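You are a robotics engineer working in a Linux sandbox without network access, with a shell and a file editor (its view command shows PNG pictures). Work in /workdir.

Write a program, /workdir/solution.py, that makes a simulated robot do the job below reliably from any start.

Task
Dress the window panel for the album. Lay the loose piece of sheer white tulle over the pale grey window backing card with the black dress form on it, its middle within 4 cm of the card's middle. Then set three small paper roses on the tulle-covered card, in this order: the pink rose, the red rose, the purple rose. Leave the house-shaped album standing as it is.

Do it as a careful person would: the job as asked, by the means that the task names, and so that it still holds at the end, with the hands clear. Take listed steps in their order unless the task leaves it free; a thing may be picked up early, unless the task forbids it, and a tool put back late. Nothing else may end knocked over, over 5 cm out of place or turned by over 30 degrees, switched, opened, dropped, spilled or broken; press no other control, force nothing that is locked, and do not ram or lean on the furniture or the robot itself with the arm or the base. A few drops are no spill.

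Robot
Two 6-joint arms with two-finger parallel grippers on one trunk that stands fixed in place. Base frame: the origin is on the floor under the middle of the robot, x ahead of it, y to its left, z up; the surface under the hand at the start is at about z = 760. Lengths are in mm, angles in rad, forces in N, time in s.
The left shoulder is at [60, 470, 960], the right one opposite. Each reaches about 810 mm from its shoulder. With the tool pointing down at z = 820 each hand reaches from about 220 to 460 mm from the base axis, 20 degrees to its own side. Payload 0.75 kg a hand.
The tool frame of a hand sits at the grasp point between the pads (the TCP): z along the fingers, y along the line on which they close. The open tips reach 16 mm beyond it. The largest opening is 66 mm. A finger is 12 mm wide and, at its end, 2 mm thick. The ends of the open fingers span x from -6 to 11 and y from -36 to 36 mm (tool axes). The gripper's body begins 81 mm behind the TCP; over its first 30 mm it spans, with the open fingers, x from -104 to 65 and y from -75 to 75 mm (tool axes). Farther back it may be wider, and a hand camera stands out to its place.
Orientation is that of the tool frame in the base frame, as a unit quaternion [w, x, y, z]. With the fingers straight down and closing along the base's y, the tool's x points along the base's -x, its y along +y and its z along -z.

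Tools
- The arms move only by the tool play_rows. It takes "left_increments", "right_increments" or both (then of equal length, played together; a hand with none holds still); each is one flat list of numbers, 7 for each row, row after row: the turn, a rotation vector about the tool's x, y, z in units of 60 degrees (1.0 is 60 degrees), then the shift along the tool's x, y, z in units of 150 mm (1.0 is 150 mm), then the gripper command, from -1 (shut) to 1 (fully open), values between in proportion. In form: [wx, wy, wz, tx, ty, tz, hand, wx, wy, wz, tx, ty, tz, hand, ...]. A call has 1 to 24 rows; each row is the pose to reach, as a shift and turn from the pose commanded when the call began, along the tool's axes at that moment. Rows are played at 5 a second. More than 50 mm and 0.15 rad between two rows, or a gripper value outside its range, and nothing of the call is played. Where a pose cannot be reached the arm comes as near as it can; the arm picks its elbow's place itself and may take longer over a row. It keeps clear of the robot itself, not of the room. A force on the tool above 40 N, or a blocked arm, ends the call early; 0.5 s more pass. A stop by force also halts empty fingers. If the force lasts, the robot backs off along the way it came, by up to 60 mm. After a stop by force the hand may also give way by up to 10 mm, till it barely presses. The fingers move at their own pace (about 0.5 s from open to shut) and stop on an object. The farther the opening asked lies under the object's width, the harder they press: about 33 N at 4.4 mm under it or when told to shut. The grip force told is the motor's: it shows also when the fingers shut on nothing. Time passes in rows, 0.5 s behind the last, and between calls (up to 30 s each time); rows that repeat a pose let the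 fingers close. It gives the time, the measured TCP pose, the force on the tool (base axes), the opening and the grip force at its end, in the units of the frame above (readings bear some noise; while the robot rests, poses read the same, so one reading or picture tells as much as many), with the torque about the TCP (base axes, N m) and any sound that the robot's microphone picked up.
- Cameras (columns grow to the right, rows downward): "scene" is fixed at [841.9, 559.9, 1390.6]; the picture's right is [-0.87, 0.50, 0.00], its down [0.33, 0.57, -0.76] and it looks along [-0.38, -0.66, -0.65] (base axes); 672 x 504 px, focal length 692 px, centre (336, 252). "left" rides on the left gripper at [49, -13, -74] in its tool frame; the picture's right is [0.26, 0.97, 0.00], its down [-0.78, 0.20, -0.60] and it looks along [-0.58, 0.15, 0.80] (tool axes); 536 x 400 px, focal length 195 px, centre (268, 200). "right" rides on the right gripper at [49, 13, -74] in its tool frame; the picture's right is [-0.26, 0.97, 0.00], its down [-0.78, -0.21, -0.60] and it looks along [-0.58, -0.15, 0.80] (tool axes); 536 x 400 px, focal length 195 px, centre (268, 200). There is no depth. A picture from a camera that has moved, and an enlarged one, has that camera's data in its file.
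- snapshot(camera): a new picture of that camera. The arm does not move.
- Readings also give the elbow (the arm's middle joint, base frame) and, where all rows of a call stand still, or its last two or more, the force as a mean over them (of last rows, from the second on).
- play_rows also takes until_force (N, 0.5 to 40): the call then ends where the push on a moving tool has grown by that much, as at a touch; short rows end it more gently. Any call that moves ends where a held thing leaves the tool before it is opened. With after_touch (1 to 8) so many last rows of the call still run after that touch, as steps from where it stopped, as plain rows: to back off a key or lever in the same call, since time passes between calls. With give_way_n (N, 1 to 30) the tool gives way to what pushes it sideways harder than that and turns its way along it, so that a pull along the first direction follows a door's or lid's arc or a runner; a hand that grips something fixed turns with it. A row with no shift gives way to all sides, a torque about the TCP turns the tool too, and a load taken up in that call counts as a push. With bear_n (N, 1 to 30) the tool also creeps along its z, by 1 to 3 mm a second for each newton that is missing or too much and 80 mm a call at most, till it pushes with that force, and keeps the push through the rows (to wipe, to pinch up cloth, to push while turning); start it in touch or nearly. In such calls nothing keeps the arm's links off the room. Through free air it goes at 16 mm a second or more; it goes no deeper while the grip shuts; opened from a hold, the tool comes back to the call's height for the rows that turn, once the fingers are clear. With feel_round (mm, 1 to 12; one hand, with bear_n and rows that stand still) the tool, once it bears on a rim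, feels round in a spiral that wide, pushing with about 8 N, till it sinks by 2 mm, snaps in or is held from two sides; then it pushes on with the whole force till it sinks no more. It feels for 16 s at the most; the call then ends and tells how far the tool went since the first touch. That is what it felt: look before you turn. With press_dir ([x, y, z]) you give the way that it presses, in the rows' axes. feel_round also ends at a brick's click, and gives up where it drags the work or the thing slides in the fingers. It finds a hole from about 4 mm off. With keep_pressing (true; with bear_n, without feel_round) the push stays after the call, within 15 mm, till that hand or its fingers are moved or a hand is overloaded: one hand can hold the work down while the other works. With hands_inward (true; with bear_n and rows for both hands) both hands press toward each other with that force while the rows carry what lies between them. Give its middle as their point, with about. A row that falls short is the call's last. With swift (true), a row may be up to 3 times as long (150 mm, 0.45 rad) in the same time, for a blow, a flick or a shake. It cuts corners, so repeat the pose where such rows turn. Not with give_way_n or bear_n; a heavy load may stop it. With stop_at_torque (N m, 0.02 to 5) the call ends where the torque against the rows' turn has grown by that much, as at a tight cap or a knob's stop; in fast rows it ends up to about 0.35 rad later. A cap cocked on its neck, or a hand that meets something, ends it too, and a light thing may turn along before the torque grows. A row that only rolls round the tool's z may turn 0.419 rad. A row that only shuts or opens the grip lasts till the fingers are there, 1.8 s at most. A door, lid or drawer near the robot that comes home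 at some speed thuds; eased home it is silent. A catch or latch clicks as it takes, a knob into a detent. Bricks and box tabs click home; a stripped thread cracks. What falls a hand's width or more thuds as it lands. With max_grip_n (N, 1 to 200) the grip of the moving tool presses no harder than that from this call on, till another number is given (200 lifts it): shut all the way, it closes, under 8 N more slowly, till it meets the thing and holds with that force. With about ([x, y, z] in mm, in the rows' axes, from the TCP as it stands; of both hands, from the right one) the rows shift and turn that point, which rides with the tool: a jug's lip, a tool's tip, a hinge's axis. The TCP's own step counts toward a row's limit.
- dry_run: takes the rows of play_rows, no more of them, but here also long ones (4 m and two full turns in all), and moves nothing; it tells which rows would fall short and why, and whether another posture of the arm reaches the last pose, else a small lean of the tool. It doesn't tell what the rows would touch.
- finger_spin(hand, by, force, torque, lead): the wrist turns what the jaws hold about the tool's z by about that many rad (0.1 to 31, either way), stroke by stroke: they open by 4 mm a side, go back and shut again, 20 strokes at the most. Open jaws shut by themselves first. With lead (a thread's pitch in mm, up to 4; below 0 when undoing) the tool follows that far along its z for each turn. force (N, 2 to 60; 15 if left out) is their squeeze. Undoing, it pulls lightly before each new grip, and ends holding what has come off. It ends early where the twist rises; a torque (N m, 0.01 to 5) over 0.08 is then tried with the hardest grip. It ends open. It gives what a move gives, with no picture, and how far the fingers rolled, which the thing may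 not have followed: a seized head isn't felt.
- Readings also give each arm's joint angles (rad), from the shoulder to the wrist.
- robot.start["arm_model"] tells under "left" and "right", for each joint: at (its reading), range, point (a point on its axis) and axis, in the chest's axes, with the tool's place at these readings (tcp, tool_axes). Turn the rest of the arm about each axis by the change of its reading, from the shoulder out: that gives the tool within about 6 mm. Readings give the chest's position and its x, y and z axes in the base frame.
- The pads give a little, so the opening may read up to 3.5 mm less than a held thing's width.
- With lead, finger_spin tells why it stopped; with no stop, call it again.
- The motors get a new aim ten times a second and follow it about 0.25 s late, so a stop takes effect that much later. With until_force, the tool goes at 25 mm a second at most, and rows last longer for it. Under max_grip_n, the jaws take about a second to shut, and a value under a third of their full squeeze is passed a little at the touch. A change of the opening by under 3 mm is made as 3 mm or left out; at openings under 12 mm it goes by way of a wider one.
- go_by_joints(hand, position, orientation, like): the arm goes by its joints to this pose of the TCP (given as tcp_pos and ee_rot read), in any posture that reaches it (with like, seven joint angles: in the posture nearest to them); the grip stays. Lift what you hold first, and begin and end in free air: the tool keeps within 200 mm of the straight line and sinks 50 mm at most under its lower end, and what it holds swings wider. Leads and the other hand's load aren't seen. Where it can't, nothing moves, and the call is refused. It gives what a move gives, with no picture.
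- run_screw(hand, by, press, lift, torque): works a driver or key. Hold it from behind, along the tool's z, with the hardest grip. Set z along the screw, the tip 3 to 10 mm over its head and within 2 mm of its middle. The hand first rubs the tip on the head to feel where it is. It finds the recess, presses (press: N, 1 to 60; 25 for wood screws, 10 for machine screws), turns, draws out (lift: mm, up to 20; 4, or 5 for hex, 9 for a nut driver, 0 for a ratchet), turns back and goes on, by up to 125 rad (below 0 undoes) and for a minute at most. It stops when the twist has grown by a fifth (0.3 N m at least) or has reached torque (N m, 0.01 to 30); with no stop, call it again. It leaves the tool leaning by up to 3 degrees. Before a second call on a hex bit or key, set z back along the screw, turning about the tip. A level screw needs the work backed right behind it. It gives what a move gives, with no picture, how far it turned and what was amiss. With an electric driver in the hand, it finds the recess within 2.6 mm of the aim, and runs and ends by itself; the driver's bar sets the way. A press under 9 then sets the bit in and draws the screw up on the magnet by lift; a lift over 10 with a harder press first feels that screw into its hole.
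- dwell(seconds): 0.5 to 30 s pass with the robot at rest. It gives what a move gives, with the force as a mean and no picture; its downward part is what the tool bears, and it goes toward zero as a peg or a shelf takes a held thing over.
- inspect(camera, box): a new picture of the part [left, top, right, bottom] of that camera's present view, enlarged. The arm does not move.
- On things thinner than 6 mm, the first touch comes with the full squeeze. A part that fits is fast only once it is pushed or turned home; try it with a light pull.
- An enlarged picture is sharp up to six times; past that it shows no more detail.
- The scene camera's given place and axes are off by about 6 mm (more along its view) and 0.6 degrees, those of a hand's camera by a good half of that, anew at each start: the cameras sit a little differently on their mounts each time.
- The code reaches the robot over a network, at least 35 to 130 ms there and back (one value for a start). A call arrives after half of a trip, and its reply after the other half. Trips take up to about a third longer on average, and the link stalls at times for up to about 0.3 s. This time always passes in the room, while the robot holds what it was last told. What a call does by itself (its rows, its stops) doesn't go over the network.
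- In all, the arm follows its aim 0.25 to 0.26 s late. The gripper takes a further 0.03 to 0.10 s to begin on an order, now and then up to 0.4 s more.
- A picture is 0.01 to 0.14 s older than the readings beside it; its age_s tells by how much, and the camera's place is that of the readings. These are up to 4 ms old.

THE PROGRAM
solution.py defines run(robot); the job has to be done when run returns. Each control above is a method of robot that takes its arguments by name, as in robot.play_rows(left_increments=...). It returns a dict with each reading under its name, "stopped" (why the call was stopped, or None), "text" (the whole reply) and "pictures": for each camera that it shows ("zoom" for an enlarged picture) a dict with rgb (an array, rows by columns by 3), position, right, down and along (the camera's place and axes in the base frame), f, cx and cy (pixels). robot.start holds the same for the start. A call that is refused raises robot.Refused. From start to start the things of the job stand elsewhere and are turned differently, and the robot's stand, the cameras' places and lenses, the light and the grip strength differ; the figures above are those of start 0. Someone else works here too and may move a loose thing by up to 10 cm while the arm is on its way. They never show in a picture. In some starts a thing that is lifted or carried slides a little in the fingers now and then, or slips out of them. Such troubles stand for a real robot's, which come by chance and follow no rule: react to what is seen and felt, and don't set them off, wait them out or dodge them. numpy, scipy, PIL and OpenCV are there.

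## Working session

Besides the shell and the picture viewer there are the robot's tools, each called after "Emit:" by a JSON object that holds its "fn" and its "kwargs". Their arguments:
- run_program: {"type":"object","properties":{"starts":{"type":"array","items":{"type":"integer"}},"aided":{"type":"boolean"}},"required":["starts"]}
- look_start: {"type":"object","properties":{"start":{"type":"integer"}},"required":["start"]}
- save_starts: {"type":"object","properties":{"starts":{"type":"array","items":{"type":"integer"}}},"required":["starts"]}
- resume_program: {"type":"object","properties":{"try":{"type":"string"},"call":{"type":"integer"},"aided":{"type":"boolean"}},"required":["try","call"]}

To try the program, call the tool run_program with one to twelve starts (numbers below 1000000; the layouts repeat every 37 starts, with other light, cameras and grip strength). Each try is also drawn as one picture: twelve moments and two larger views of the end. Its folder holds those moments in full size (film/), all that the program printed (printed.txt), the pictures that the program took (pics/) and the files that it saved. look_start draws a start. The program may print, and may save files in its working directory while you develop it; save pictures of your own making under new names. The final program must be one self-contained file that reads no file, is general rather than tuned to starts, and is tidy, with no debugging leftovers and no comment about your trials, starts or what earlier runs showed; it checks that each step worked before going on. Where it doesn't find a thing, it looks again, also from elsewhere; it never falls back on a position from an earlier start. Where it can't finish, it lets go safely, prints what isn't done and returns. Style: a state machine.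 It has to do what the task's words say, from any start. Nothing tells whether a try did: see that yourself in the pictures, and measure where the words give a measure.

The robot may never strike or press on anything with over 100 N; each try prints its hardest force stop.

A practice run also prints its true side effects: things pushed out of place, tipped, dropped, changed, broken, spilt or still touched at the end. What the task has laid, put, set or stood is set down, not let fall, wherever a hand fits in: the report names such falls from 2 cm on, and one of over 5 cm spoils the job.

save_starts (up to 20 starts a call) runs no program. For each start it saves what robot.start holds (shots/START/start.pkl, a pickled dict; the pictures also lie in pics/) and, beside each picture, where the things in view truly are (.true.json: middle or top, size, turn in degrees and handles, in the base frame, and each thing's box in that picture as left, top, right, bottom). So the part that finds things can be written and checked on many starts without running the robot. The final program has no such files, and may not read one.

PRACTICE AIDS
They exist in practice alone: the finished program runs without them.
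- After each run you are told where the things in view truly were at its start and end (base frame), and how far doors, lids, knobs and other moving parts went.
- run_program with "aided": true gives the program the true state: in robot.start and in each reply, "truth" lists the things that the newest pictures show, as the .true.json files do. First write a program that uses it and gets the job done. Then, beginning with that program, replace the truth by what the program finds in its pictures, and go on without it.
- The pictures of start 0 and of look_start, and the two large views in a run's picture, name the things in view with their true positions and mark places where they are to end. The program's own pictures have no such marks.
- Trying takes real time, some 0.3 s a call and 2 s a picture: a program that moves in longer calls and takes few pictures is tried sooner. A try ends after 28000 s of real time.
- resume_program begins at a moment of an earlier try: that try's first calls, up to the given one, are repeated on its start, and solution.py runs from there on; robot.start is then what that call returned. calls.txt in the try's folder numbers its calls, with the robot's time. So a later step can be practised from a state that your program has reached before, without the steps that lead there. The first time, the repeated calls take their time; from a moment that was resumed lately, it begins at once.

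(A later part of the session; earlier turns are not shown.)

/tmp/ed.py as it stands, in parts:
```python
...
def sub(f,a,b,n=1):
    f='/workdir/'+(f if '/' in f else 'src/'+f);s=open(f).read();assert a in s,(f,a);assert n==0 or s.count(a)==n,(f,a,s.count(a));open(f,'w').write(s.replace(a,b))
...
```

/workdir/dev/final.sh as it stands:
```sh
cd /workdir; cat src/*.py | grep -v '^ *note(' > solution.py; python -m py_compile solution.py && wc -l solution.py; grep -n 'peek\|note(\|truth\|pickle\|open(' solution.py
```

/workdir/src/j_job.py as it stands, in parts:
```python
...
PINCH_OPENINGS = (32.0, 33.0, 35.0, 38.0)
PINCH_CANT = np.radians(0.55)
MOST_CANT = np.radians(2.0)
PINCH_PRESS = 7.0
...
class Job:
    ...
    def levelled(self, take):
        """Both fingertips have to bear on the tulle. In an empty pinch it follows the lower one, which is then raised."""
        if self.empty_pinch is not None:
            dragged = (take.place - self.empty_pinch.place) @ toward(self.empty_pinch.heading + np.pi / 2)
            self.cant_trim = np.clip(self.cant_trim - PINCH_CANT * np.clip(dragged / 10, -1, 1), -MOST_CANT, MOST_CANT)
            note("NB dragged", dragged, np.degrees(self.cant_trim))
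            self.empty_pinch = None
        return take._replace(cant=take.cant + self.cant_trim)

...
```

```bash
cd /workdir; python - <<'EOF'
import sys; sys.path.insert(0,'dev')
from ed import *
sub('j_job.py','self.cant_trim - PINCH_CANT * np.clip(dragged / 10, -1, 1)','self.cant_trim - CANT_STEP * np.clip(dragged / 8, -1, 1)')
sub('j_job.py','''PINCH_CANT = np.radians(0.55)
''','''PINCH_CANT = np.radians(0.3)
CANT_STEP = np.radians(0.5)
''')
EOF
sh dev/final.sh; python dev/unused.py | grep -v __init__; cp solution.py /tmp/solution_039.py; cp -r src /tmp/src_039; sed -n '/def plan_tulle/,/---- the roses/p' solution.py
```

```text
1432 solution.py
longest 136
    def plan_tulle(self):
        """The stances that pinch a lengthwise fold of the tulle, and lay it square on the card."""
        twist = wrap(2 * (self.card.angle - self.tulle.angle)) / 2
        angle = self.card.angle - twist
        offset = plane_turn(angle) @ PINCH_POINT
        plans = []
        for side in (-1, 1):
            heading = angle + side * np.pi / 2
            takes = [(30 * (lean - WORK_LEAN) ** 2, Stance(self.tulle.middle + offset, TABLE_Z, heading, lean, side * PINCH_CANT))
                     for lean in np.radians(np.arange(7, 46, 4))]
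            lays = [(4 * skew ** 2, Stance(self.card.middle + plane_turn(twist + skew) @ offset, CARD_Z, heading + twist + skew, lean))
                    for lean in np.radians(np.arange(7, 48, 4)) for skew in np.radians(np.arange(-90, 91, 10))]
            pair = self.planner.best_pair(takes, lays, lambda take, lay: 30 * (take.lean - lay.lean) ** 2)
            if pair:
                plans.append((sum(map(self.planner.cost, pair)) + 4 * (pair[1].heading - heading - twist) ** 2, pair))
        if not plans:
            raise Unfinished("the tulle is out of reach")
        return min(plans, key=lambda plan: plan[0])[1]

    def levelled(self, take):
        """Both fingertips have to bear on the tulle. In an empty pinch it follows the lower one, which is then raised."""
        if self.empty_pinch is not None:
            dragged = (take.place - self.empty_pinch.place) @ toward(self.empty_pinch.heading + np.pi / 2)
            self.cant_trim = np.clip(self.cant_trim - CANT_STEP * np.clip(dragged / 8, -1, 1), -MOST_CANT, MOST_CANT)
            self.empty_pinch = None
        return take._replace(cant=take.cant + self.cant_trim)

    def pinch_tulle(self):
        take, lay = self.plan_tulle()
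        take = self.levelled(take)
        self.arm.grip(PINCH_OPENINGS[self.empty_pinches % len(PINCH_OPENINGS)])
        if not self.planner.travel(take.at(TABLE_Z + 24)):
            return self.locate_tulle
        if norm(self.tulle.middle - self.card.middle) > 130:
            grid = Grid(self.tulle.middle, 190, 2.0)
            evidence = outline_evidence([self.eyes.hand()] + self.zoom_at(self.tulle.middle, 150), grid, self.card)
            seen = refit_tulle(evidence, grid, self.tulle)
            if norm(seen.middle - self.tulle.middle) > 8:
                self.tulle = seen if seen.score > TULLE_MATCH else self.tulle
                return self.locate_tulle
        self.transfer = take, lay
        self.arm.lower(take.at(TABLE_Z - 8), self.surface_at(take.place), PINCH_PRESS)
        self.arm.grip(0)
        if self.arm.opening < TULLE_HELD:
            self.empty_pinch = take
        if self.arm.move(take.at(CARRY_Z), pace=8) and self.arm.opening > TULLE_HELD:
            return self.lay_tulle
        self.empty_pinches += 1
        self.release_tulle(take)
        return self.locate_tulle

    def lay_tulle(self):
        take, lay = self.transfer
        carried = self.arm.move(lay.at(CARRY_Z), pace=12)
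        card = self.card_in([self.eyes.hand()] + self.zoom_at(self.card.middle, 150))
        following = lay._replace(place=lay.place + card.middle - self.card.middle)
        if carried and norm(following.place - lay.place) > 12 and self.planner.cost(following) < UNSAFE:
            self.card, self.transfer = card, (take, following)
            return self.lay_tulle
        self.release_tulle(lay if carried else self.arm.stance)
        hand = self.arm.stance
        twist = hand.heading - take.heading
        self.tulle = Sheet(hand.place + plane_turn(twist) @ (self.tulle.middle - take.place), self.tulle.angle + twist, 0.0)
        self.crease = self.card.angle
        return self.locate_tulle

    def release_tulle(self, stance):
        surface = self.surface_at(stance.place)
        if self.arm.opening > EMPTY_GRIP:
            self.arm.lower(stance.at(surface + 3), surface)
        self.arm.grip(TULLE_RELEASE)
        self.arm.move(stance.at(TABLE_Z + 60), pace=10)

    # ---- the roses
```

Emit:
{"fn": "run_program", "kwargs": {"starts": [132,133,134,135,136,137,138,139,140,141,142,143], "aided": false}}

```text
start 132: the program ran to its end; ended at 230 s after 161 calls; force stops 0; side effects: none; picture: runs/039_start132/film.png
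truly, at the start (base frame, mm): tulle piece middle [304.0, 17.0, 763.0], its own corners [[258.0, 71.0, 760.0], [266.0, -36.0, 760.0], [348.0, -36.0, 760.0], [340.0, 71.0, 760.0]], 100% lying open; window backing top [467.0, 22.0, 763.0], turned -92.0 degrees; paper rose middle [340.0, 215.0, 764.0], turned 113.0 degrees; paper rose middle [568.0, 324.0, 764.0], turned -54.0 degrees; paper rose middle [397.0, 228.0, 764.0], turned -57.0 degrees; mini album middle [645.0, -120.0, 865.0], turned 94.0 degrees; window backing middle [467.0, 22.0, 762.0], turned -90.0 degrees; craft mat top [527.0, -68.0, 761.0], turned -90.0 degrees; large tulle bow knot middle [678.0, -167.0, 953.0], turned to -0.2 degrees (shut 0.0, open 188.0); dotted album page middle [643.0, -121.0, 850.0], turned to 1.3 degrees (shut 0.0, open 255.0); large tulle bow middle [687.0, -171.0, 955.0], its own corners [[691.0, -113.0, 946.0], [690.0, -183.0, 977.0], [693.0, -199.0, 923.0], [685.0, -224.0, 931.0]], 33% lying open; flowered album page middle [661.0, -123.0, 850.0], turned to 9.3 degrees (shut 0.0, open 255.0); small tulle bow knot middle [687.0, -80.0, 953.0], turned to -0.0 degrees (shut 0.0, open 188.0); striped album page middle [666.0, -126.0, 847.0], turned to 8.0 degrees (shut 0.0, open 255.0); small tulle bow middle [691.0, -80.0, 969.0], its own corners [[699.0, -104.0, 994.0], [697.0, -83.0, 998.0], [699.0, -59.0, 994.0], [698.0, -114.0, 986.0]], 23% lying open; album twine middle [651.0, -16.0, 861.0]
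truly, at the end (base frame, mm): tulle piece middle [467.0, 21.0, 766.0], its own corners [[424.0, 77.0, 764.0], [428.0, -31.0, 763.0], [505.0, -36.0, 765.0], [506.0, 71.0, 766.0]], 100% lying open; window backing top [467.0, 22.0, 763.0], turned -92.0 degrees; paper rose middle [455.0, 47.0, 768.0], turned 151.0 degrees; paper rose middle [455.0, 22.0, 768.0], turned -85.0 degrees; paper rose middle [456.0, -8.0, 768.0], turned -30.0 degrees; mini album middle [645.0, -120.0, 865.0], turned 94.0 degrees; window frame middle [554.0, 605.0, 761.0], turned -93.0 degrees
truly, parts that move: large tulle bow knot turns from 0 (shut) to 188 (open) degrees: -0.2 at the start, -0.2 to -0.2 on the way, -0.2 at the end; dotted album page turns from 0 (shut) to 255 (open) degrees: 1.3 at the start, 1.2 to 1.3 on the way, 1.2 at the end; flowered album page turns from 0 (shut) to 255 (open) degrees: 9.3 at the start, 9.3 to 9.3 on the way, 9.3 at the end; small tulle bow knot turns from 0 (shut) to 188 (open) degrees: -0 at the start, -0 to -0 on the way, -0 at the end; striped album page turns from 0 (shut) to 255 (open) degrees: 8 at the start, 7.9 to 8 on the way, 7.9 at the end; album cover turns from 0 (shut) to 255 (open) degrees: 24.3 at the start, 24.3 to 24.3 on the way, 24.3 at the end; desk lamp head turns from 0 (shut) to 50 (open) degrees: 0 at the start, 0 to 0 on the way, 0 at the end; punch lever turns from 0 (shut) to 32 (open) degrees: -0 at the start, -0 to -0 on the way, -0 at the end

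start 133: the program ran to its end; ended at 395 s after 290 calls; force stops 0; side effects: none; picture: runs/039_start133/film.png
truly, at the start (base frame, mm): tulle piece middle [304.0, 17.0, 763.0], its own corners [[258.0, 71.0, 760.0], [266.0, -36.0, 760.0], [348.0, -36.0, 760.0], [340.0, 71.0, 760.0]], 100% lying open; window backing top [467.0, 22.0, 763.0], turned -92.0 degrees; paper rose middle [445.0, 264.0, 764.0], turned 136.0 degrees; paper rose middle [611.0, 216.0, 764.0], turned -11.0 degrees; paper rose middle [272.0, 211.0, 764.0], turned 149.0 degrees; mini album middle [512.0, -246.0, 866.0], turned -160.0 degrees; small tulle bow middle [461.0, -214.0, 969.0], its own corners [[482.0, -200.0, 995.0], [462.0, -207.0, 999.0], [438.0, -212.0, 994.0], [492.0, -198.0, 987.0]], 23% lying open; small tulle bow knot middle [462.0, -218.0, 954.0], turned to -0.0 degrees (shut 0.0, open 188.0); large tulle bow knot middle [548.0, -203.0, 954.0], turned to -0.1 degrees (shut 0.0, open 188.0); album cover middle [502.0, -194.0, 860.0], turned to 24.8 degrees (shut 0.0, open 255.0); large tulle bow middle [549.0, -193.0, 956.0], its own corners [[492.0, -205.0, 946.0], [560.0, -187.0, 978.0], [575.0, -180.0, 924.0], [601.0, -180.0, 932.0]], 34% lying open; flowered album page middle [510.0, -230.0, 850.0], turned to 9.6 degrees (shut 0.0, open 255.0); striped album page middle [512.0, -224.0, 847.0], turned to 8.4 degrees (shut 0.0, open 255.0); dotted album page middle [513.0, -247.0, 850.0], turned to 2.7 degrees (shut 0.0, open 255.0); window backing middle [467.0, 22.0, 762.0], turned -90.0 degrees; craft mat top [527.0, -68.0, 761.0], turned -90.0 degrees
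truly, at the end (base frame, mm): tulle piece middle [304.0, 17.0, 763.0], its own corners [[258.0, 71.0, 760.0], [266.0, -36.0, 760.0], [348.0, -36.0, 760.0], [340.0, 71.0, 760.0]], 100% lying open; window backing top [467.0, 22.0, 763.0], turned -92.0 degrees; paper rose middle [445.0, 264.0, 764.0], turned 136.0 degrees; paper rose middle [611.0, 216.0, 764.0], turned -11.0 degrees; paper rose middle [272.0, 211.0, 764.0], turned 149.0 degrees; mini album middle [512.0, -246.0, 866.0], turned -160.0 degrees; album twine middle [410.0, -269.0, 861.0]; small tulle bow middle [461.0, -214.0, 969.0], its own corners [[482.0, -200.0, 995.0], [462.0, -207.0, 999.0], [438.0, -212.0, 994.0], [492.0, -198.0, 987.0]], 23% lying open; small tulle bow knot middle [462.0, -218.0, 954.0], turned to -0.0 degrees (shut 0.0, open 188.0); dotted album page middle [513.0, -247.0, 850.0], turned to 2.7 degrees (shut 0.0, open 255.0); large tulle bow knot middle [548.0, -203.0, 954.0], turned to -0.1 degrees (shut 0.0, open 188.0); flowered album page middle [510.0, -230.0, 850.0], turned to 9.6 degrees (shut 0.0, open 255.0); striped album page middle [512.0, -224.0, 847.0], turned to 8.4 degrees (shut 0.0, open 255.0); large tulle bow middle [549.0, -193.0, 956.0], its own corners [[492.0, -205.0, 946.0], [560.0, -187.0, 978.0], [575.0, -180.0, 924.0], [601.0, -180.0, 932.0]], 34% lying open; album cover middle [502.0, -194.0, 860.0], turned to 24.8 degrees (shut 0.0, open 255.0); window frame middle [554.0, 605.0, 761.0], turned -93.0 degrees
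truly, parts that move: small tulle bow knot turns from 0 (shut) to 188 (open) degrees: -0 at the start, -0 to -0 on the way, -0 at the end; large tulle bow knot turns from 0 (shut) to 188 (open) degrees: -0.1 at the start, -0.1 to -0.1 on the way, -0.1 at the end; album cover turns from 0 (shut) to 255 (open) degrees: 24.8 at the start, 24.8 to 24.8 on the way, 24.8 at the end; flowered album page turns from 0 (shut) to 255 (open) degrees: 9.6 at the start, 9.6 to 9.6 on the way, 9.6 at the end; striped album page turns from 0 (shut) to 255 (open) degrees: 8.4 at the start, 8.4 to 8.4 on the way, 8.4 at the end; dotted album page turns from 0 (shut) to 255 (open) degrees: 2.7 at the start, 2.7 to 2.7 on the way, 2.7 at the end; desk lamp head turns from 0 (shut) to 50 (open) degrees: 0 at the start, 0 to 0 on the way, 0 at the end
Not done: lay the tulle, set the pink rose, set the red rose, set the purple rose (the step 'locate tulle' keeps failing).

start 134: the program ran to its end; ended at 246 s after 163 calls; force stops 0; side effects: none; picture: runs/039_start134/film.png
truly, at the start (base frame, mm): tulle piece middle [304.0, 17.0, 763.0], its own corners [[258.0, 71.0, 760.0], [266.0, -36.0, 760.0], [348.0, -36.0, 760.0], [340.0, 71.0, 760.0]], 100% lying open; window backing top [467.0, 22.0, 763.0], turned -92.0 degrees; paper rose middle [310.0, 268.0, 764.0], turned 131.0 degrees; paper rose middle [540.0, 374.0, 764.0], turned 160.0 degrees; paper rose middle [395.0, 334.0, 764.0], turned 128.0 degrees; mini album middle [517.0, -255.0, 865.0], turned 13.0 degrees; large tulle bow knot middle [476.0, -295.0, 953.0], turned to -0.1 degrees (shut 0.0, open 188.0); large tulle bow middle [474.0, -304.0, 955.0], its own corners [[532.0, -300.0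, 946.0], [462.0, -309.0, 977.0], [447.0, -314.0, 923.0], [421.0, -310.0, 931.0]], 33% lying open; window backing middle [467.0, 22.0, 762.0], turned -90.0 degrees; dotted album page middle [516.0, -253.0, 850.0], turned to 1.3 degrees (shut 0.0, open 255.0); flowered album page middle [517.0, -271.0, 850.0], turned to 9.3 degrees (shut 0.0, open 255.0); striped album page middle [514.0, -276.0, 847.0], turned to 8.0 degrees (shut 0.0, open 255.0); small tulle bow middle [564.0, -294.0, 969.0], its own corners [[541.0, -306.0, 994.0], [562.0, -301.0, 998.0], [586.0, -299.0, 994.0], [531.0, -307.0, 986.0]], 23% lying open; album cover middle [521.0, -307.0, 859.0], turned to 24.3 degrees (shut 0.0, open 255.0); craft mat top [527.0, -68.0, 761.0], turned -90.0 degrees; card tag middle [762.0, 155.0, 761.0], turned -87.0 degrees
truly, at the end (base frame, mm): tulle piece middle [476.0, 27.0, 766.0], its own corners [[439.0, 87.0, 764.0], [435.0, -21.0, 763.0], [505.0, -33.0, 768.0], [520.0, 72.0, 762.0]], 100% lying open; window backing top [467.0, 22.0, 763.0], turned -92.0 degrees; paper rose middle [461.0, 48.0, 768.0], turned -143.0 degrees; paper rose middle [456.0, 21.0, 767.0], turned 129.0 degrees; paper rose middle [453.0, -8.0, 767.0], turned -149.0 degrees; mini album middle [517.0, -255.0, 865.0], turned 13.0 degrees; large tulle bow middle [474.0, -304.0, 955.0], its own corners [[532.0, -300.0, 946.0], [462.0, -309.0, 977.0], [447.0, -314.0, 923.0], [421.0, -310.0, 931.0]], 33% lying open; small tulle bow middle [564.0, -294.0, 969.0], its own corners [[541.0, -306.0, 994.0], [562.0, -301.0, 998.0], [586.0, -299.0, 994.0], [531.0, -307.0, 986.0]], 23% lying open; album cover middle [521.0, -307.0, 859.0], turned to 24.3 degrees (shut 0.0, open 255.0); striped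 album page middle [514.0, -276.0, 847.0], turned to 8.0 degrees (shut 0.0, open 255.0); flowered album page middle [517.0, -271.0, 850.0], turned to 9.3 degrees (shut 0.0, open 255.0); dotted album page middle [516.0, -253.0, 850.0], turned to 1.3 degrees (shut 0.0, open 255.0)
truly, parts that move: large tulle bow knot turns from 0 (shut) to 188 (open) degrees: -0.1 at the start, -0.1 to -0.1 on the way, -0.1 at the end; dotted album page turns from 0 (shut) to 255 (open) degrees: 1.3 at the start, 1.3 to 1.3 on the way, 1.3 at the end; flowered album page turns from 0 (shut) to 255 (open) degrees: 9.3 at the start, 9.3 to 9.3 on the way, 9.3 at the end; striped album page turns from 0 (shut) to 255 (open) degrees: 8 at the start, 8 to 8 on the way, 8 at the end; album cover turns from 0 (shut) to 255 (open) degrees: 24.3 at the start, 24.3 to 24.3 on the way, 24.3 at the end; small tulle bow knot turns from 0 (shut) to 188 (open) degrees: -0 at the start, -0 to -0 on the way, -0 at the end; desk lamp head turns from 0 (shut) to 50 (open) degrees: 0 at the start, 0 to 0 on the way, 0 at the end

start 135: the program ran to its end; ended at 229 s after 149 calls; force stops 0; side effects: none; picture: runs/039_start135/film.png
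truly, at the start (base frame, mm): tulle piece middle [304.0, 17.0, 763.0], its own corners [[258.0, 71.0, 760.0], [266.0, -36.0, 760.0], [348.0, -36.0, 760.0], [340.0, 71.0, 760.0]], 100% lying open; window backing top [467.0, 22.0, 763.0], turned -92.0 degrees; paper rose middle [480.0, 340.0, 764.0], turned -146.0 degrees; paper rose middle [611.0, 241.0, 764.0], turned 25.0 degrees; paper rose middle [254.0, 206.0, 764.0], turned 22.0 degrees; mini album middle [531.0, -235.0, 866.0], turned -62.0 degrees; large tulle bow middle [474.0, -206.0, 956.0], its own corners [[493.0, -260.0, 946.0], [466.0, -195.0, 978.0], [457.0, -182.0, 924.0], [454.0, -156.0, 932.0]], 33% lying open; large tulle bow knot middle [484.0, -206.0, 954.0], turned to -0.1 degrees (shut 0.0, open 188.0); small tulle bow middle [507.0, -290.0, 969.0], its own corners [[490.0, -271.0, 995.0], [500.0, -289.0, 999.0], [508.0, -312.0, 994.0], [486.0, -262.0, 987.0]], 23% lying open; album cover middle [482.0, -252.0, 860.0], turned to 24.8 degrees (shut 0.0, open 255.0); small tulle bow knot middle [511.0, -289.0, 954.0], turned to -0.0 degrees (shut 0.0, open 188.0); striped album page middle [510.0, -238.0, 847.0], turned to 8.5 degrees (shut 0.0, open 255.0); flowered album page middle [516.0, -239.0, 850.0], turned to 9.6 degrees (shut 0.0, open 255.0); dotted album page middle [533.0, -233.0, 850.0], turned to 2.7 degrees (shut 0.0, open 255.0); window backing middle [467.0, 22.0, 762.0], turned -90.0 degrees; craft mat top [527.0, -68.0, 761.0], turned -90.0 degrees
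truly, at the end (base frame, mm): tulle piece middle [478.0, 24.0, 766.0], its own corners [[439.0, 83.0, 764.0], [439.0, -25.0, 763.0], [509.0, -34.0, 768.0], [521.0, 70.0, 762.0]], 99% lying open; window backing top [467.0, 22.0, 763.0], turned -92.0 degrees; paper rose middle [460.0, 49.0, 768.0], turned -150.0 degrees; paper rose middle [456.0, 25.0, 767.0], turned 8.0 degrees; paper rose middle [457.0, -5.0, 767.0], turned 125.0 degrees; mini album middle [531.0, -235.0, 866.0], turned -62.0 degrees; small tulle bow middle [507.0, -290.0, 969.0], its own corners [[490.0, -271.0, 995.0], [500.0, -290.0, 999.0], [508.0, -312.0, 994.0], [486.0, -262.0, 987.0]], 23% lying open; small tulle bow knot middle [511.0, -289.0, 954.0], turned to -0.0 degrees (shut 0.0, open 188.0); large tulle bow middle [474.0, -206.0, 956.0], its own corners [[493.0, -260.0, 946.0], [466.0, -195.0, 978.0], [457.0, -182.0, 924.0], [454.0, -156.0, 932.0]], 33% lying open; large tulle bow knot middle [484.0, -206.0, 954.0], turned to -0.1 degrees (shut 0.0, open 188.0); album cover middle [482.0, -252.0, 860.0], turned to 24.8 degrees (shut 0.0, open 255.0); striped album page middle [510.0, -238.0, 847.0], turned to 8.4 degrees (shut 0.0, open 255.0); flowered album page middle [516.0, -239.0, 850.0], turned to 9.6 degrees (shut 0.0, open 255.0); dotted album page middle [533.0, -233.0, 850.0], turned to 2.7 degrees (shut 0.0, open 255.0)
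truly, parts that move: large tulle bow knot turns from 0 (shut) to 188 (open) degrees: -0.1 at the start, -0.1 to -0.1 on the way, -0.1 at the end; album cover turns from 0 (shut) to 255 (open) degrees: 24.8 at the start, 24.8 to 24.8 on the way, 24.8 at the end; small tulle bow knot turns from 0 (shut) to 188 (open) degrees: -0 at the start, -0 to -0 on the way, -0 at the end; striped album page turns from 0 (shut) to 255 (open) degrees: 8.5 at the start, 8.4 to 8.5 on the way, 8.4 at the end; flowered album page turns from 0 (shut) to 255 (open) degrees: 9.6 at the start, 9.6 to 9.6 on the way, 9.6 at the end; dotted album page turns from 0 (shut) to 255 (open) degrees: 2.7 at the start, 2.7 to 2.7 on the way, 2.7 at the end; desk lamp head turns from 0 (shut) to 50 (open) degrees: 0 at the start, 0 to 0 on the way, 0 at the end

start 136: the program ran to its end; ended at 237 s after 167 calls; force stops 0; side effects: none; picture: runs/039_start136/film.png
truly, at the start (base frame, mm): tulle piece middle [304.0, 17.0, 763.0], its own corners [[258.0, 71.0, 760.0], [266.0, -36.0, 760.0], [348.0, -36.0, 760.0], [340.0, 71.0, 760.0]], 100% lying open; window backing top [467.0, 22.0, 763.0], turned -92.0 degrees; paper rose middle [377.0, 290.0, 764.0], turned 19.0 degrees; paper rose middle [612.0, 216.0, 764.0], turned 164.0 degrees; paper rose middle [382.0, 200.0, 764.0], turned -159.0 degrees; mini album middle [604.0, -233.0, 866.0], turned -121.0 degrees; small tulle bow middle [545.0, -240.0, 969.0], its own corners [[552.0, -216.0, 995.0], [541.0, -234.0, 999.0], [526.0, -253.0, 994.0], [558.0, -208.0, 987.0]], 23% lying open; small tulle bow knot middle [548.0, -243.0, 954.0], turned to -0.1 degrees (shut 0.0, open 188.0); album cover middle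 [564.0, -199.0, 860.0], turned to 24.8 degrees (shut 0.0, open 255.0); large tulle bow middle [600.0, -168.0, 956.0], its own corners [[563.0, -213.0, 946.0], [605.0, -157.0, 978.0], [611.0, -141.0, 924.0], [632.0, -125.0, 932.0]], 34% lying open; large tulle bow knot middle [605.0, -177.0, 954.0], turned to -0.1 degrees (shut 0.0, open 188.0); window backing middle [467.0, 22.0, 762.0], turned -90.0 degrees; craft mat top [527.0, -68.0, 761.0], turned -90.0 degrees; striped album page middle [591.0, -216.0, 847.0], turned to 8.5 degrees (shut 0.0, open 255.0); flowered album page middle [593.0, -222.0, 850.0], turned to 9.6 degrees (shut 0.0, open 255.0); dotted album page middle [606.0, -233.0, 850.0], turned to 2.7 degrees (shut 0.0, open 255.0)
truly, at the end (base frame, mm): tulle piece middle [481.0, 22.0, 767.0], its own corners [[441.0, 80.0, 764.0], [443.0, -28.0, 763.0], [512.0, -36.0, 768.0], [522.0, 68.0, 762.0]], 98% lying open; window backing top [467.0, 22.0, 763.0], turned -92.0 degrees; paper rose middle [459.0, 50.0, 768.0], turned 104.0 degrees; paper rose middle [459.0, 15.0, 768.0], turned 137.0 degrees; paper rose middle [454.0, -10.0, 768.0], turned 167.0 degrees; mini album middle [604.0, -233.0, 866.0], turned -121.0 degrees; small tulle bow middle [545.0, -240.0, 969.0], its own corners [[552.0, -216.0, 995.0], [541.0, -234.0, 999.0], [526.0, -253.0, 994.0], [558.0, -208.0, 987.0]], 23% lying open; small tulle bow knot middle [548.0, -243.0, 954.0], turned to -0.1 degrees (shut 0.0, open 188.0); album cover middle [564.0, -199.0, 860.0], turned to 24.8 degrees (shut 0.0, open 255.0); flowered album page middle [593.0, -222.0, 850.0], turned to 9.6 degrees (shut 0.0, open 255.0); large tulle bow knot middle [605.0, -177.0, 954.0], turned to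 -0.1 degrees (shut 0.0, open 188.0); dotted album page middle [606.0, -233.0, 850.0], turned to 2.7 degrees (shut 0.0, open 255.0); striped album page middle [591.0, -216.0, 847.0], turned to 8.4 degrees (shut 0.0, open 255.0); large tulle bow middle [600.0, -168.0, 956.0], its own corners [[563.0, -213.0, 946.0], [605.0, -157.0, 978.0], [611.0, -141.0, 923.0], [632.0, -125.0, 932.0]], 34% lying open
truly, parts that move: small tulle bow knot turns from 0 (shut) to 188 (open) degrees: -0.1 at the start, -0.1 to -0.1 on the way, -0.1 at the end; album cover turns from 0 (shut) to 255 (open) degrees: 24.8 at the start, 24.8 to 24.8 on the way, 24.8 at the end; large tulle bow knot turns from 0 (shut) to 188 (open) degrees: -0.1 at the start, -0.1 to -0.1 on the way, -0.1 at the end; striped album page turns from 0 (shut) to 255 (open) degrees: 8.5 at the start, 8.4 to 8.5 on the way, 8.4 at the end; flowered album page turns from 0 (shut) to 255 (open) degrees: 9.6 at the start, 9.6 to 9.6 on the way, 9.6 at the end; dotted album page turns from 0 (shut) to 255 (open) degrees: 2.7 at the start, 2.7 to 2.7 on the way, 2.7 at the end; desk lamp head turns from 0 (shut) to 50 (open) degrees: 0 at the start, 0 to 0 on the way, 0 at the end

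start 137: the program ran to its end; ended at 222 s after 145 calls; force stops 0; side effects: none; picture: runs/039_start137/film.png
truly, at the start (base frame, mm): tulle piece middle [304.0, 67.0, 763.0], its own corners [[258.0, 121.0, 760.0], [266.0, 14.0, 760.0], [348.0, 14.0, 760.0], [340.0, 121.0, 760.0]], 100% lying open; window backing top [467.0, 72.0, 763.0], turned -92.0 degrees; paper rose middle [387.0, 299.0, 764.0], turned 62.0 degrees; paper rose middle [633.0, 340.0, 764.0], turned -118.0 degrees; paper rose middle [460.0, 407.0, 764.0], turned 140.0 degrees; mini album middle [542.0, -119.0, 866.0], turned 168.0 degrees; small tulle bow knot middle [514.0, -69.0, 954.0], turned to -0.1 degrees (shut 0.0, open 188.0); small tulle bow middle [516.0, -65.0, 969.0], its own corners [[541.0, -64.0, 995.0], [521.0, -60.0, 999.0], [498.0, -51.0, 994.0], [551.0, -67.0, 987.0]], 23% lying open; dotted album page middle [542.0, -121.0, 850.0], turned to 2.8 degrees (shut 0.0, open 255.0); flowered album page middle [549.0, -104.0, 850.0], turned to 9.6 degrees (shut 0.0, open 255.0); striped album page middle [554.0, -100.0, 847.0], turned to 8.5 degrees (shut 0.0, open 255.0); large tulle bow knot middle [595.0, -101.0, 954.0], turned to -0.3 degrees (shut 0.0, open 188.0); album cover middle [561.0, -70.0, 860.0], turned to 24.8 degrees (shut 0.0, open 255.0); large tulle bow middle [602.0, -94.0, 956.0], its own corners [[547.0, -73.0, 946.0], [614.0, -95.0, 978.0], [631.0, -96.0, 923.0], [652.0, -111.0, 932.0]], 32% lying open; craft mat top [527.0, -18.0, 761.0], turned -90.0 degrees; window backing middle [467.0, 72.0, 762.0], turned -90.0 degrees
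truly, at the end (base frame, mm): tulle piece middle [463.0, 78.0, 766.0], its own corners [[434.0, 142.0, 763.0], [415.0, 36.0, 763.0], [484.0, 16.0, 771.0], [513.0, 116.0, 763.0]], 100% lying open; window backing top [467.0, 72.0, 763.0], turned -92.0 degrees; paper rose middle [462.0, 102.0, 769.0], turned 142.0 degrees; paper rose middle [455.0, 78.0, 768.0], turned -168.0 degrees; paper rose middle [446.0, 48.0, 768.0], turned -158.0 degrees; mini album middle [542.0, -119.0, 866.0], turned 168.0 degrees; window frame middle [554.0, 655.0, 761.0], turned -93.0 degrees
truly, parts that move: small tulle bow knot turns from 0 (shut) to 188 (open) degrees: -0.1 at the start, -0.1 to -0.1 on the way, -0.1 at the end; dotted album page turns from 0 (shut) to 255 (open) degrees: 2.8 at the start, 2.7 to 2.8 on the way, 2.7 at the end; flowered album page turns from 0 (shut) to 255 (open) degrees: 9.6 at the start, 9.6 to 9.6 on the way, 9.6 at the end; striped album page turns from 0 (shut) to 255 (open) degrees: 8.5 at the start, 8.4 to 8.5 on the way, 8.4 at the end; large tulle bow knot turns from 0 (shut) to 188 (open) degrees: -0.3 at the start, -0.3 to -0.3 on the way, -0.3 at the end; album cover turns from 0 (shut) to 255 (open) degrees: 24.8 at the start, 24.8 to 24.8 on the way, 24.8 at the end; striped photo flap turns from 0 (shut) to 165 (open) degrees: 0 at the start, 0 to 0 on the way, 0 at the end; desk lamp head turns from 0 (shut) to 50 (open) degrees: 0 at the start, 0 to 0 on the way, 0 at the end

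start 138: the program ran to its end; ended at 240 s after 156 calls; force stops 0; side effects: none; picture: runs/039_start138/film.png
truly, at the start (base frame, mm): tulle piece middle [304.0, 17.0, 763.0], its own corners [[258.0, 71.0, 760.0], [266.0, -36.0, 760.0], [348.0, -36.0, 760.0], [340.0, 71.0, 760.0]], 100% lying open; window backing top [467.0, 22.0, 763.0], turned -92.0 degrees; paper rose middle [417.0, 217.0, 764.0], turned 88.0 degrees; paper rose middle [611.0, 319.0, 764.0], turned -75.0 degrees; paper rose middle [439.0, 274.0, 764.0], turned -72.0 degrees; mini album middle [618.0, -126.0, 866.0], turned -163.0 degrees; small tulle bow middle [569.0, -91.0, 969.0], its own corners [[590.0, -77.0, 995.0], [571.0, -84.0, 998.0], [546.0, -88.0, 994.0], [601.0, -76.0, 987.0]], 22% lying open; window backing middle [467.0, 22.0, 762.0], turned -90.0 degrees; striped photo flap middle [577.0, -133.0, 826.0], turned to 0.0 degrees (shut 0.0, open 165.0); album cover middle [611.0, -74.0, 860.0], turned to 24.8 degrees (shut 0.0, open 255.0); flowered album page middle [617.0, -110.0, 850.0], turned to 9.6 degrees (shut 0.0, open 255.0); craft mat top [527.0, -68.0, 761.0], turned -90.0 degrees; dotted album page middle [619.0, -127.0, 850.0], turned to 2.7 degrees (shut 0.0, open 255.0); striped album page middle [619.0, -104.0, 847.0], turned to 8.4 degrees (shut 0.0, open 255.0); large tulle bow middle [658.0, -75.0, 955.0], its own corners [[601.0, -84.0, 946.0], [669.0, -70.0, 977.0], [684.0, -63.0, 923.0], [711.0, -65.0, 932.0]], 32% lying open; card tag middle [758.0, 230.0, 761.0], turned -92.0 degrees
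truly, at the end (base frame, mm): tulle piece middle [466.0, 23.0, 767.0], its own corners [[429.0, 83.0, 764.0], [424.0, -25.0, 763.0], [496.0, -36.0, 768.0], [510.0, 68.0, 768.0]], 100% lying open; window backing top [467.0, 22.0, 763.0], turned -92.0 degrees; paper rose middle [460.0, 50.0, 768.0], turned 178.0 degrees; paper rose middle [458.0, 22.0, 768.0], turned -105.0 degrees; paper rose middle [455.0, -8.0, 768.0], turned 6.0 degrees; mini album middle [618.0, -126.0, 866.0], turned -163.0 degrees; album twine middle [515.0, -143.0, 861.0]
truly, parts that move: striped photo flap turns from 0 (shut) to 165 (open) degrees: 0 at the start, 0 to 0 on the way, 0 at the end; album cover turns from 0 (shut) to 255 (open) degrees: 24.8 at the start, 24.8 to 24.8 on the way, 24.8 at the end; flowered album page turns from 0 (shut) to 255 (open) degrees: 9.6 at the start, 9.6 to 9.6 on the way, 9.6 at the end; dotted album page turns from 0 (shut) to 255 (open) degrees: 2.7 at the start, 2.7 to 2.7 on the way, 2.7 at the end; striped album page turns from 0 (shut) to 255 (open) degrees: 8.4 at the start, 8.4 to 8.4 on the way, 8.4 at the end; small tulle bow knot turns from 0 (shut) to 188 (open) degrees: -0.6 at the start, -0.6 to -0.6 on the way, -0.6 at the end; large tulle bow knot turns from 0 (shut) to 188 (open) degrees: -0.7 at the start, -0.7 to -0.7 on the way, -0.7 at the end; desk lamp head turns from 0 (shut) to 50 (open) degrees: 0 at the start, 0 to 0 on the way, 0 at the end

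start 139: the program ran to its end; ended at 213 s after 147 calls; force stops 0; side effects: none; picture: runs/039_start139/film.png
truly, at the start (base frame, mm): tulle piece middle [304.0, 17.0, 763.0], its own corners [[258.0, 71.0, 760.0], [266.0, -36.0, 760.0], [348.0, -36.0, 760.0], [340.0, 71.0, 760.0]], 100% lying open; window backing top [467.0, 22.0, 763.0], turned -92.0 degrees; paper rose middle [360.0, 183.0, 764.0], turned -160.0 degrees; paper rose middle [522.0, 205.0, 764.0], turned -178.0 degrees; paper rose middle [376.0, 327.0, 764.0], turned -131.0 degrees; mini album middle [527.0, -234.0, 866.0], turned 122.0 degrees; small tulle bow middle [548.0, -177.0, 969.0], its own corners [[567.0, -195.0, 995.0], [555.0, -177.0, 999.0], [546.0, -155.0, 994.0], [570.0, -205.0, 987.0]], 24% lying open; small tulle bow knot middle [544.0, -179.0, 954.0], turned to -0.1 degrees (shut 0.0, open 188.0); dotted album page middle [526.0, -236.0, 850.0], turned to 2.8 degrees (shut 0.0, open 255.0); large tulle bow knot middle [577.0, -260.0, 954.0], turned to -0.2 degrees (shut 0.0, open 188.0); flowered album page middle [542.0, -229.0, 850.0], turned to 9.6 degrees (shut 0.0, open 255.0); striped album page middle [549.0, -230.0, 847.0], turned to 8.5 degrees (shut 0.0, open 255.0); album cover middle [576.0, -214.0, 860.0], turned to 24.8 degrees (shut 0.0, open 255.0); window backing middle [467.0, 22.0, 762.0], turned -90.0 degrees; large tulle bow middle [586.0, -260.0, 956.0], its own corners [[564.0, -206.0, 946.0], [594.0, -269.0, 978.0], [605.0, -282.0, 923.0], [609.0, -308.0, 932.0]], 32% lying open; craft mat top [527.0, -68.0, 761.0], turned -90.0 degrees
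truly, at the end (base frame, mm): tulle piece middle [464.0, 20.0, 767.0], its own corners [[435.0, 84.0, 763.0], [418.0, -22.0, 763.0], [486.0, -41.0, 769.0], [513.0, 58.0, 766.0]], 99% lying open; window backing top [467.0, 22.0, 763.0], turned -92.0 degrees; paper rose middle [464.0, 51.0, 768.0], turned -134.0 degrees; paper rose middle [455.0, 21.0, 768.0], turned 156.0 degrees; paper rose middle [448.0, -5.0, 768.0], turned -56.0 degrees; mini album middle [527.0, -234.0, 866.0], turned 122.0 degrees; large tulle bow middle [586.0, -260.0, 956.0], its own corners [[564.0, -206.0, 946.0], [594.0, -269.0, 978.0], [605.0, -282.0, 923.0], [609.0, -308.0, 932.0]], 32% lying open; dotted album page middle [526.0, -236.0, 850.0], turned to 2.7 degrees (shut 0.0, open 255.0); small tulle bow middle [548.0, -177.0, 969.0], its own corners [[567.0, -195.0, 995.0], [555.0, -177.0, 999.0], [546.0, -155.0, 994.0], [570.0, -205.0, 987.0]], 24% lying open; small tulle bow knot middle [544.0, -179.0, 954.0], turned to -0.1 degrees (shut 0.0, open 188.0); flowered album page middle [542.0, -229.0, 850.0], turned to 9.6 degrees (shut 0.0, open 255.0); striped album page middle [549.0, -230.0, 847.0], turned to 8.4 degrees (shut 0.0, open 255.0); album cover middle [576.0, -214.0, 860.0], turned to 24.8 degrees (shut 0.0, open 255.0); album twine middle [484.0, -138.0, 861.0]
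truly, parts that move: small tulle bow knot turns from 0 (shut) to 188 (open) degrees: -0.1 at the start, -0.1 to -0.1 on the way, -0.1 at the end; dotted album page turns from 0 (shut) to 255 (open) degrees: 2.8 at the start, 2.7 to 2.8 on the way, 2.7 at the end; large tulle bow knot turns from 0 (shut) to 188 (open) degrees: -0.2 at the start, -0.2 to -0.2 on the way, -0.2 at the end; flowered album page turns from 0 (shut) to 255 (open) degrees: 9.6 at the start, 9.6 to 9.6 on the way, 9.6 at the end; striped album page turns from 0 (shut) to 255 (open) degrees: 8.5 at the start, 8.4 to 8.5 on the way, 8.4 at the end; album cover turns from 0 (shut) to 255 (open) degrees: 24.8 at the start, 24.8 to 24.8 on the way, 24.8 at the end; striped photo flap turns from 0 (shut) to 165 (open) degrees: 0 at the start, 0 to 0 on the way, 0 at the end; pink photo flap turns from 0 (shut) to 165 (open) degrees: -0 at the start, -0 to -0 on the way, -0 at the end

start 140: the program ran to its end; ended at 229 s after 160 calls; force stops 0; side effects: none; picture: runs/039_start140/film.png
truly, at the start (base frame, mm): tulle piece middle [304.0, 17.0, 763.0], its own corners [[258.0, 71.0, 760.0], [266.0, -36.0, 760.0], [348.0, -36.0, 760.0], [340.0, 71.0, 760.0]], 100% lying open; window backing top [467.0, 22.0, 763.0], turned -92.0 degrees; paper rose middle [445.0, 265.0, 764.0], turned -2.0 degrees; paper rose middle [641.0, 332.0, 764.0], turned 47.0 degrees; paper rose middle [404.0, 221.0, 764.0], turned -94.0 degrees; mini album middle [625.0, -136.0, 866.0], turned 143.0 degrees; window backing middle [467.0, 22.0, 762.0], turned -90.0 degrees; small tulle bow middle [625.0, -76.0, 969.0], its own corners [[648.0, -86.0, 995.0], [632.0, -73.0, 999.0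], [615.0, -56.0, 994.0], [655.0, -93.0, 987.0]], 22% lying open; craft mat top [527.0, -68.0, 761.0], turned -90.0 degrees; dotted album page middle [625.0, -138.0, 850.0], turned to 2.8 degrees (shut 0.0, open 255.0); flowered album page middle [638.0, -126.0, 850.0], turned to 9.6 degrees (shut 0.0, open 255.0); striped album page middle [644.0, -124.0, 847.0], turned to 8.4 degrees (shut 0.0, open 255.0); large tulle bow middle [690.0, -139.0, 956.0], its own corners [[650.0, -97.0, 946.0], [701.0, -145.0, 978.0], [715.0, -153.0, 923.0], [729.0, -176.0, 932.0]], 31% lying open; album cover middle [664.0, -100.0, 860.0], turned to 24.8 degrees (shut 0.0, open 255.0); card tag middle [758.0, 230.0, 761.0], turned -92.0 degrees; card tag middle [762.0, 155.0, 761.0], turned -87.0 degrees
truly, at the end (base frame, mm): tulle piece middle [460.0, 24.0, 766.0], its own corners [[415.0, 79.0, 763.0], [424.0, -29.0, 763.0], [499.0, -31.0, 768.0], [498.0, 75.0, 763.0]], 100% lying open; window backing top [467.0, 22.0, 763.0], turned -92.0 degrees; paper rose middle [449.0, 52.0, 768.0], turned 10.0 degrees; paper rose middle [451.0, 23.0, 768.0], turned 16.0 degrees; paper rose middle [455.0, -9.0, 768.0], turned -67.0 degrees; mini album middle [625.0, -136.0, 866.0], turned 143.0 degrees
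truly, parts that move: dotted album page turns from 0 (shut) to 255 (open) degrees: 2.8 at the start, 2.7 to 2.8 on the way, 2.7 at the end; flowered album page turns from 0 (shut) to 255 (open) degrees: 9.6 at the start, 9.6 to 9.6 on the way, 9.6 at the end; striped album page turns from 0 (shut) to 255 (open) degrees: 8.4 at the start, 8.4 to 8.4 on the way, 8.4 at the end; album cover turns from 0 (shut) to 255 (open) degrees: 24.8 at the start, 24.8 to 24.8 on the way, 24.8 at the end; small tulle bow knot turns from 0 (shut) to 188 (open) degrees: -0.1 at the start, -0.1 to -0.1 on the way, -0.1 at the end; striped photo flap turns from 0 (shut) to 165 (open) degrees: 0 at the start, 0 to 0 on the way, 0 at the end; desk lamp head turns from 0 (shut) to 50 (open) degrees: 0 at the start, 0 to 0 on the way, 0 at the end

start 141: the program ran to its end; ended at 243 s after 157 calls; force stops 0; side effects: none; picture: runs/039_start141/film.png
truly, at the start (base frame, mm): tulle piece middle [304.0, 17.0, 763.0], its own corners [[258.0, 71.0, 760.0], [266.0, -36.0, 760.0], [348.0, -36.0, 760.0], [340.0, 71.0, 760.0]], 100% lying open; window backing top [467.0, 22.0, 763.0], turned -92.0 degrees; paper rose middle [455.0, 282.0, 764.0], turned -24.0 degrees; paper rose middle [643.0, 268.0, 764.0], turned -179.0 degrees; paper rose middle [348.0, 326.0, 764.0], turned 21.0 degrees; mini album middle [623.0, -119.0, 866.0], turned -11.0 degrees; large tulle bow middle [564.0, -145.0, 956.0], its own corners [[618.0, -165.0, 946.0], [551.0, -145.0, 978.0], [535.0, -143.0, 923.0], [512.0, -129.0, 932.0]], 33% lying open; large tulle bow knot middle [570.0, -138.0, 954.0], turned to -0.3 degrees (shut 0.0, open 188.0); card tag middle [569.0,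 -124.0, 825.0], turned -21.0 degrees; album cover middle [605.0, -168.0, 860.0], turned to 24.8 degrees (shut 0.0, open 255.0); small tulle bow middle [650.0, -173.0, 969.0], its own corners [[625.0, -175.0, 995.0], [645.0, -178.0, 999.0], [668.0, -186.0, 994.0], [615.0, -171.0, 987.0]], 23% lying open; striped album page middle [611.0, -138.0, 847.0], turned to 8.5 degrees (shut 0.0, open 255.0); window backing middle [467.0, 22.0, 762.0], turned -90.0 degrees; small tulle bow knot middle [651.0, -169.0, 954.0], turned to -0.3 degrees (shut 0.0, open 188.0); flowered album page middle [616.0, -134.0, 850.0], turned to 9.6 degrees (shut 0.0, open 255.0); craft mat top [527.0, -68.0, 761.0], turned -90.0 degrees
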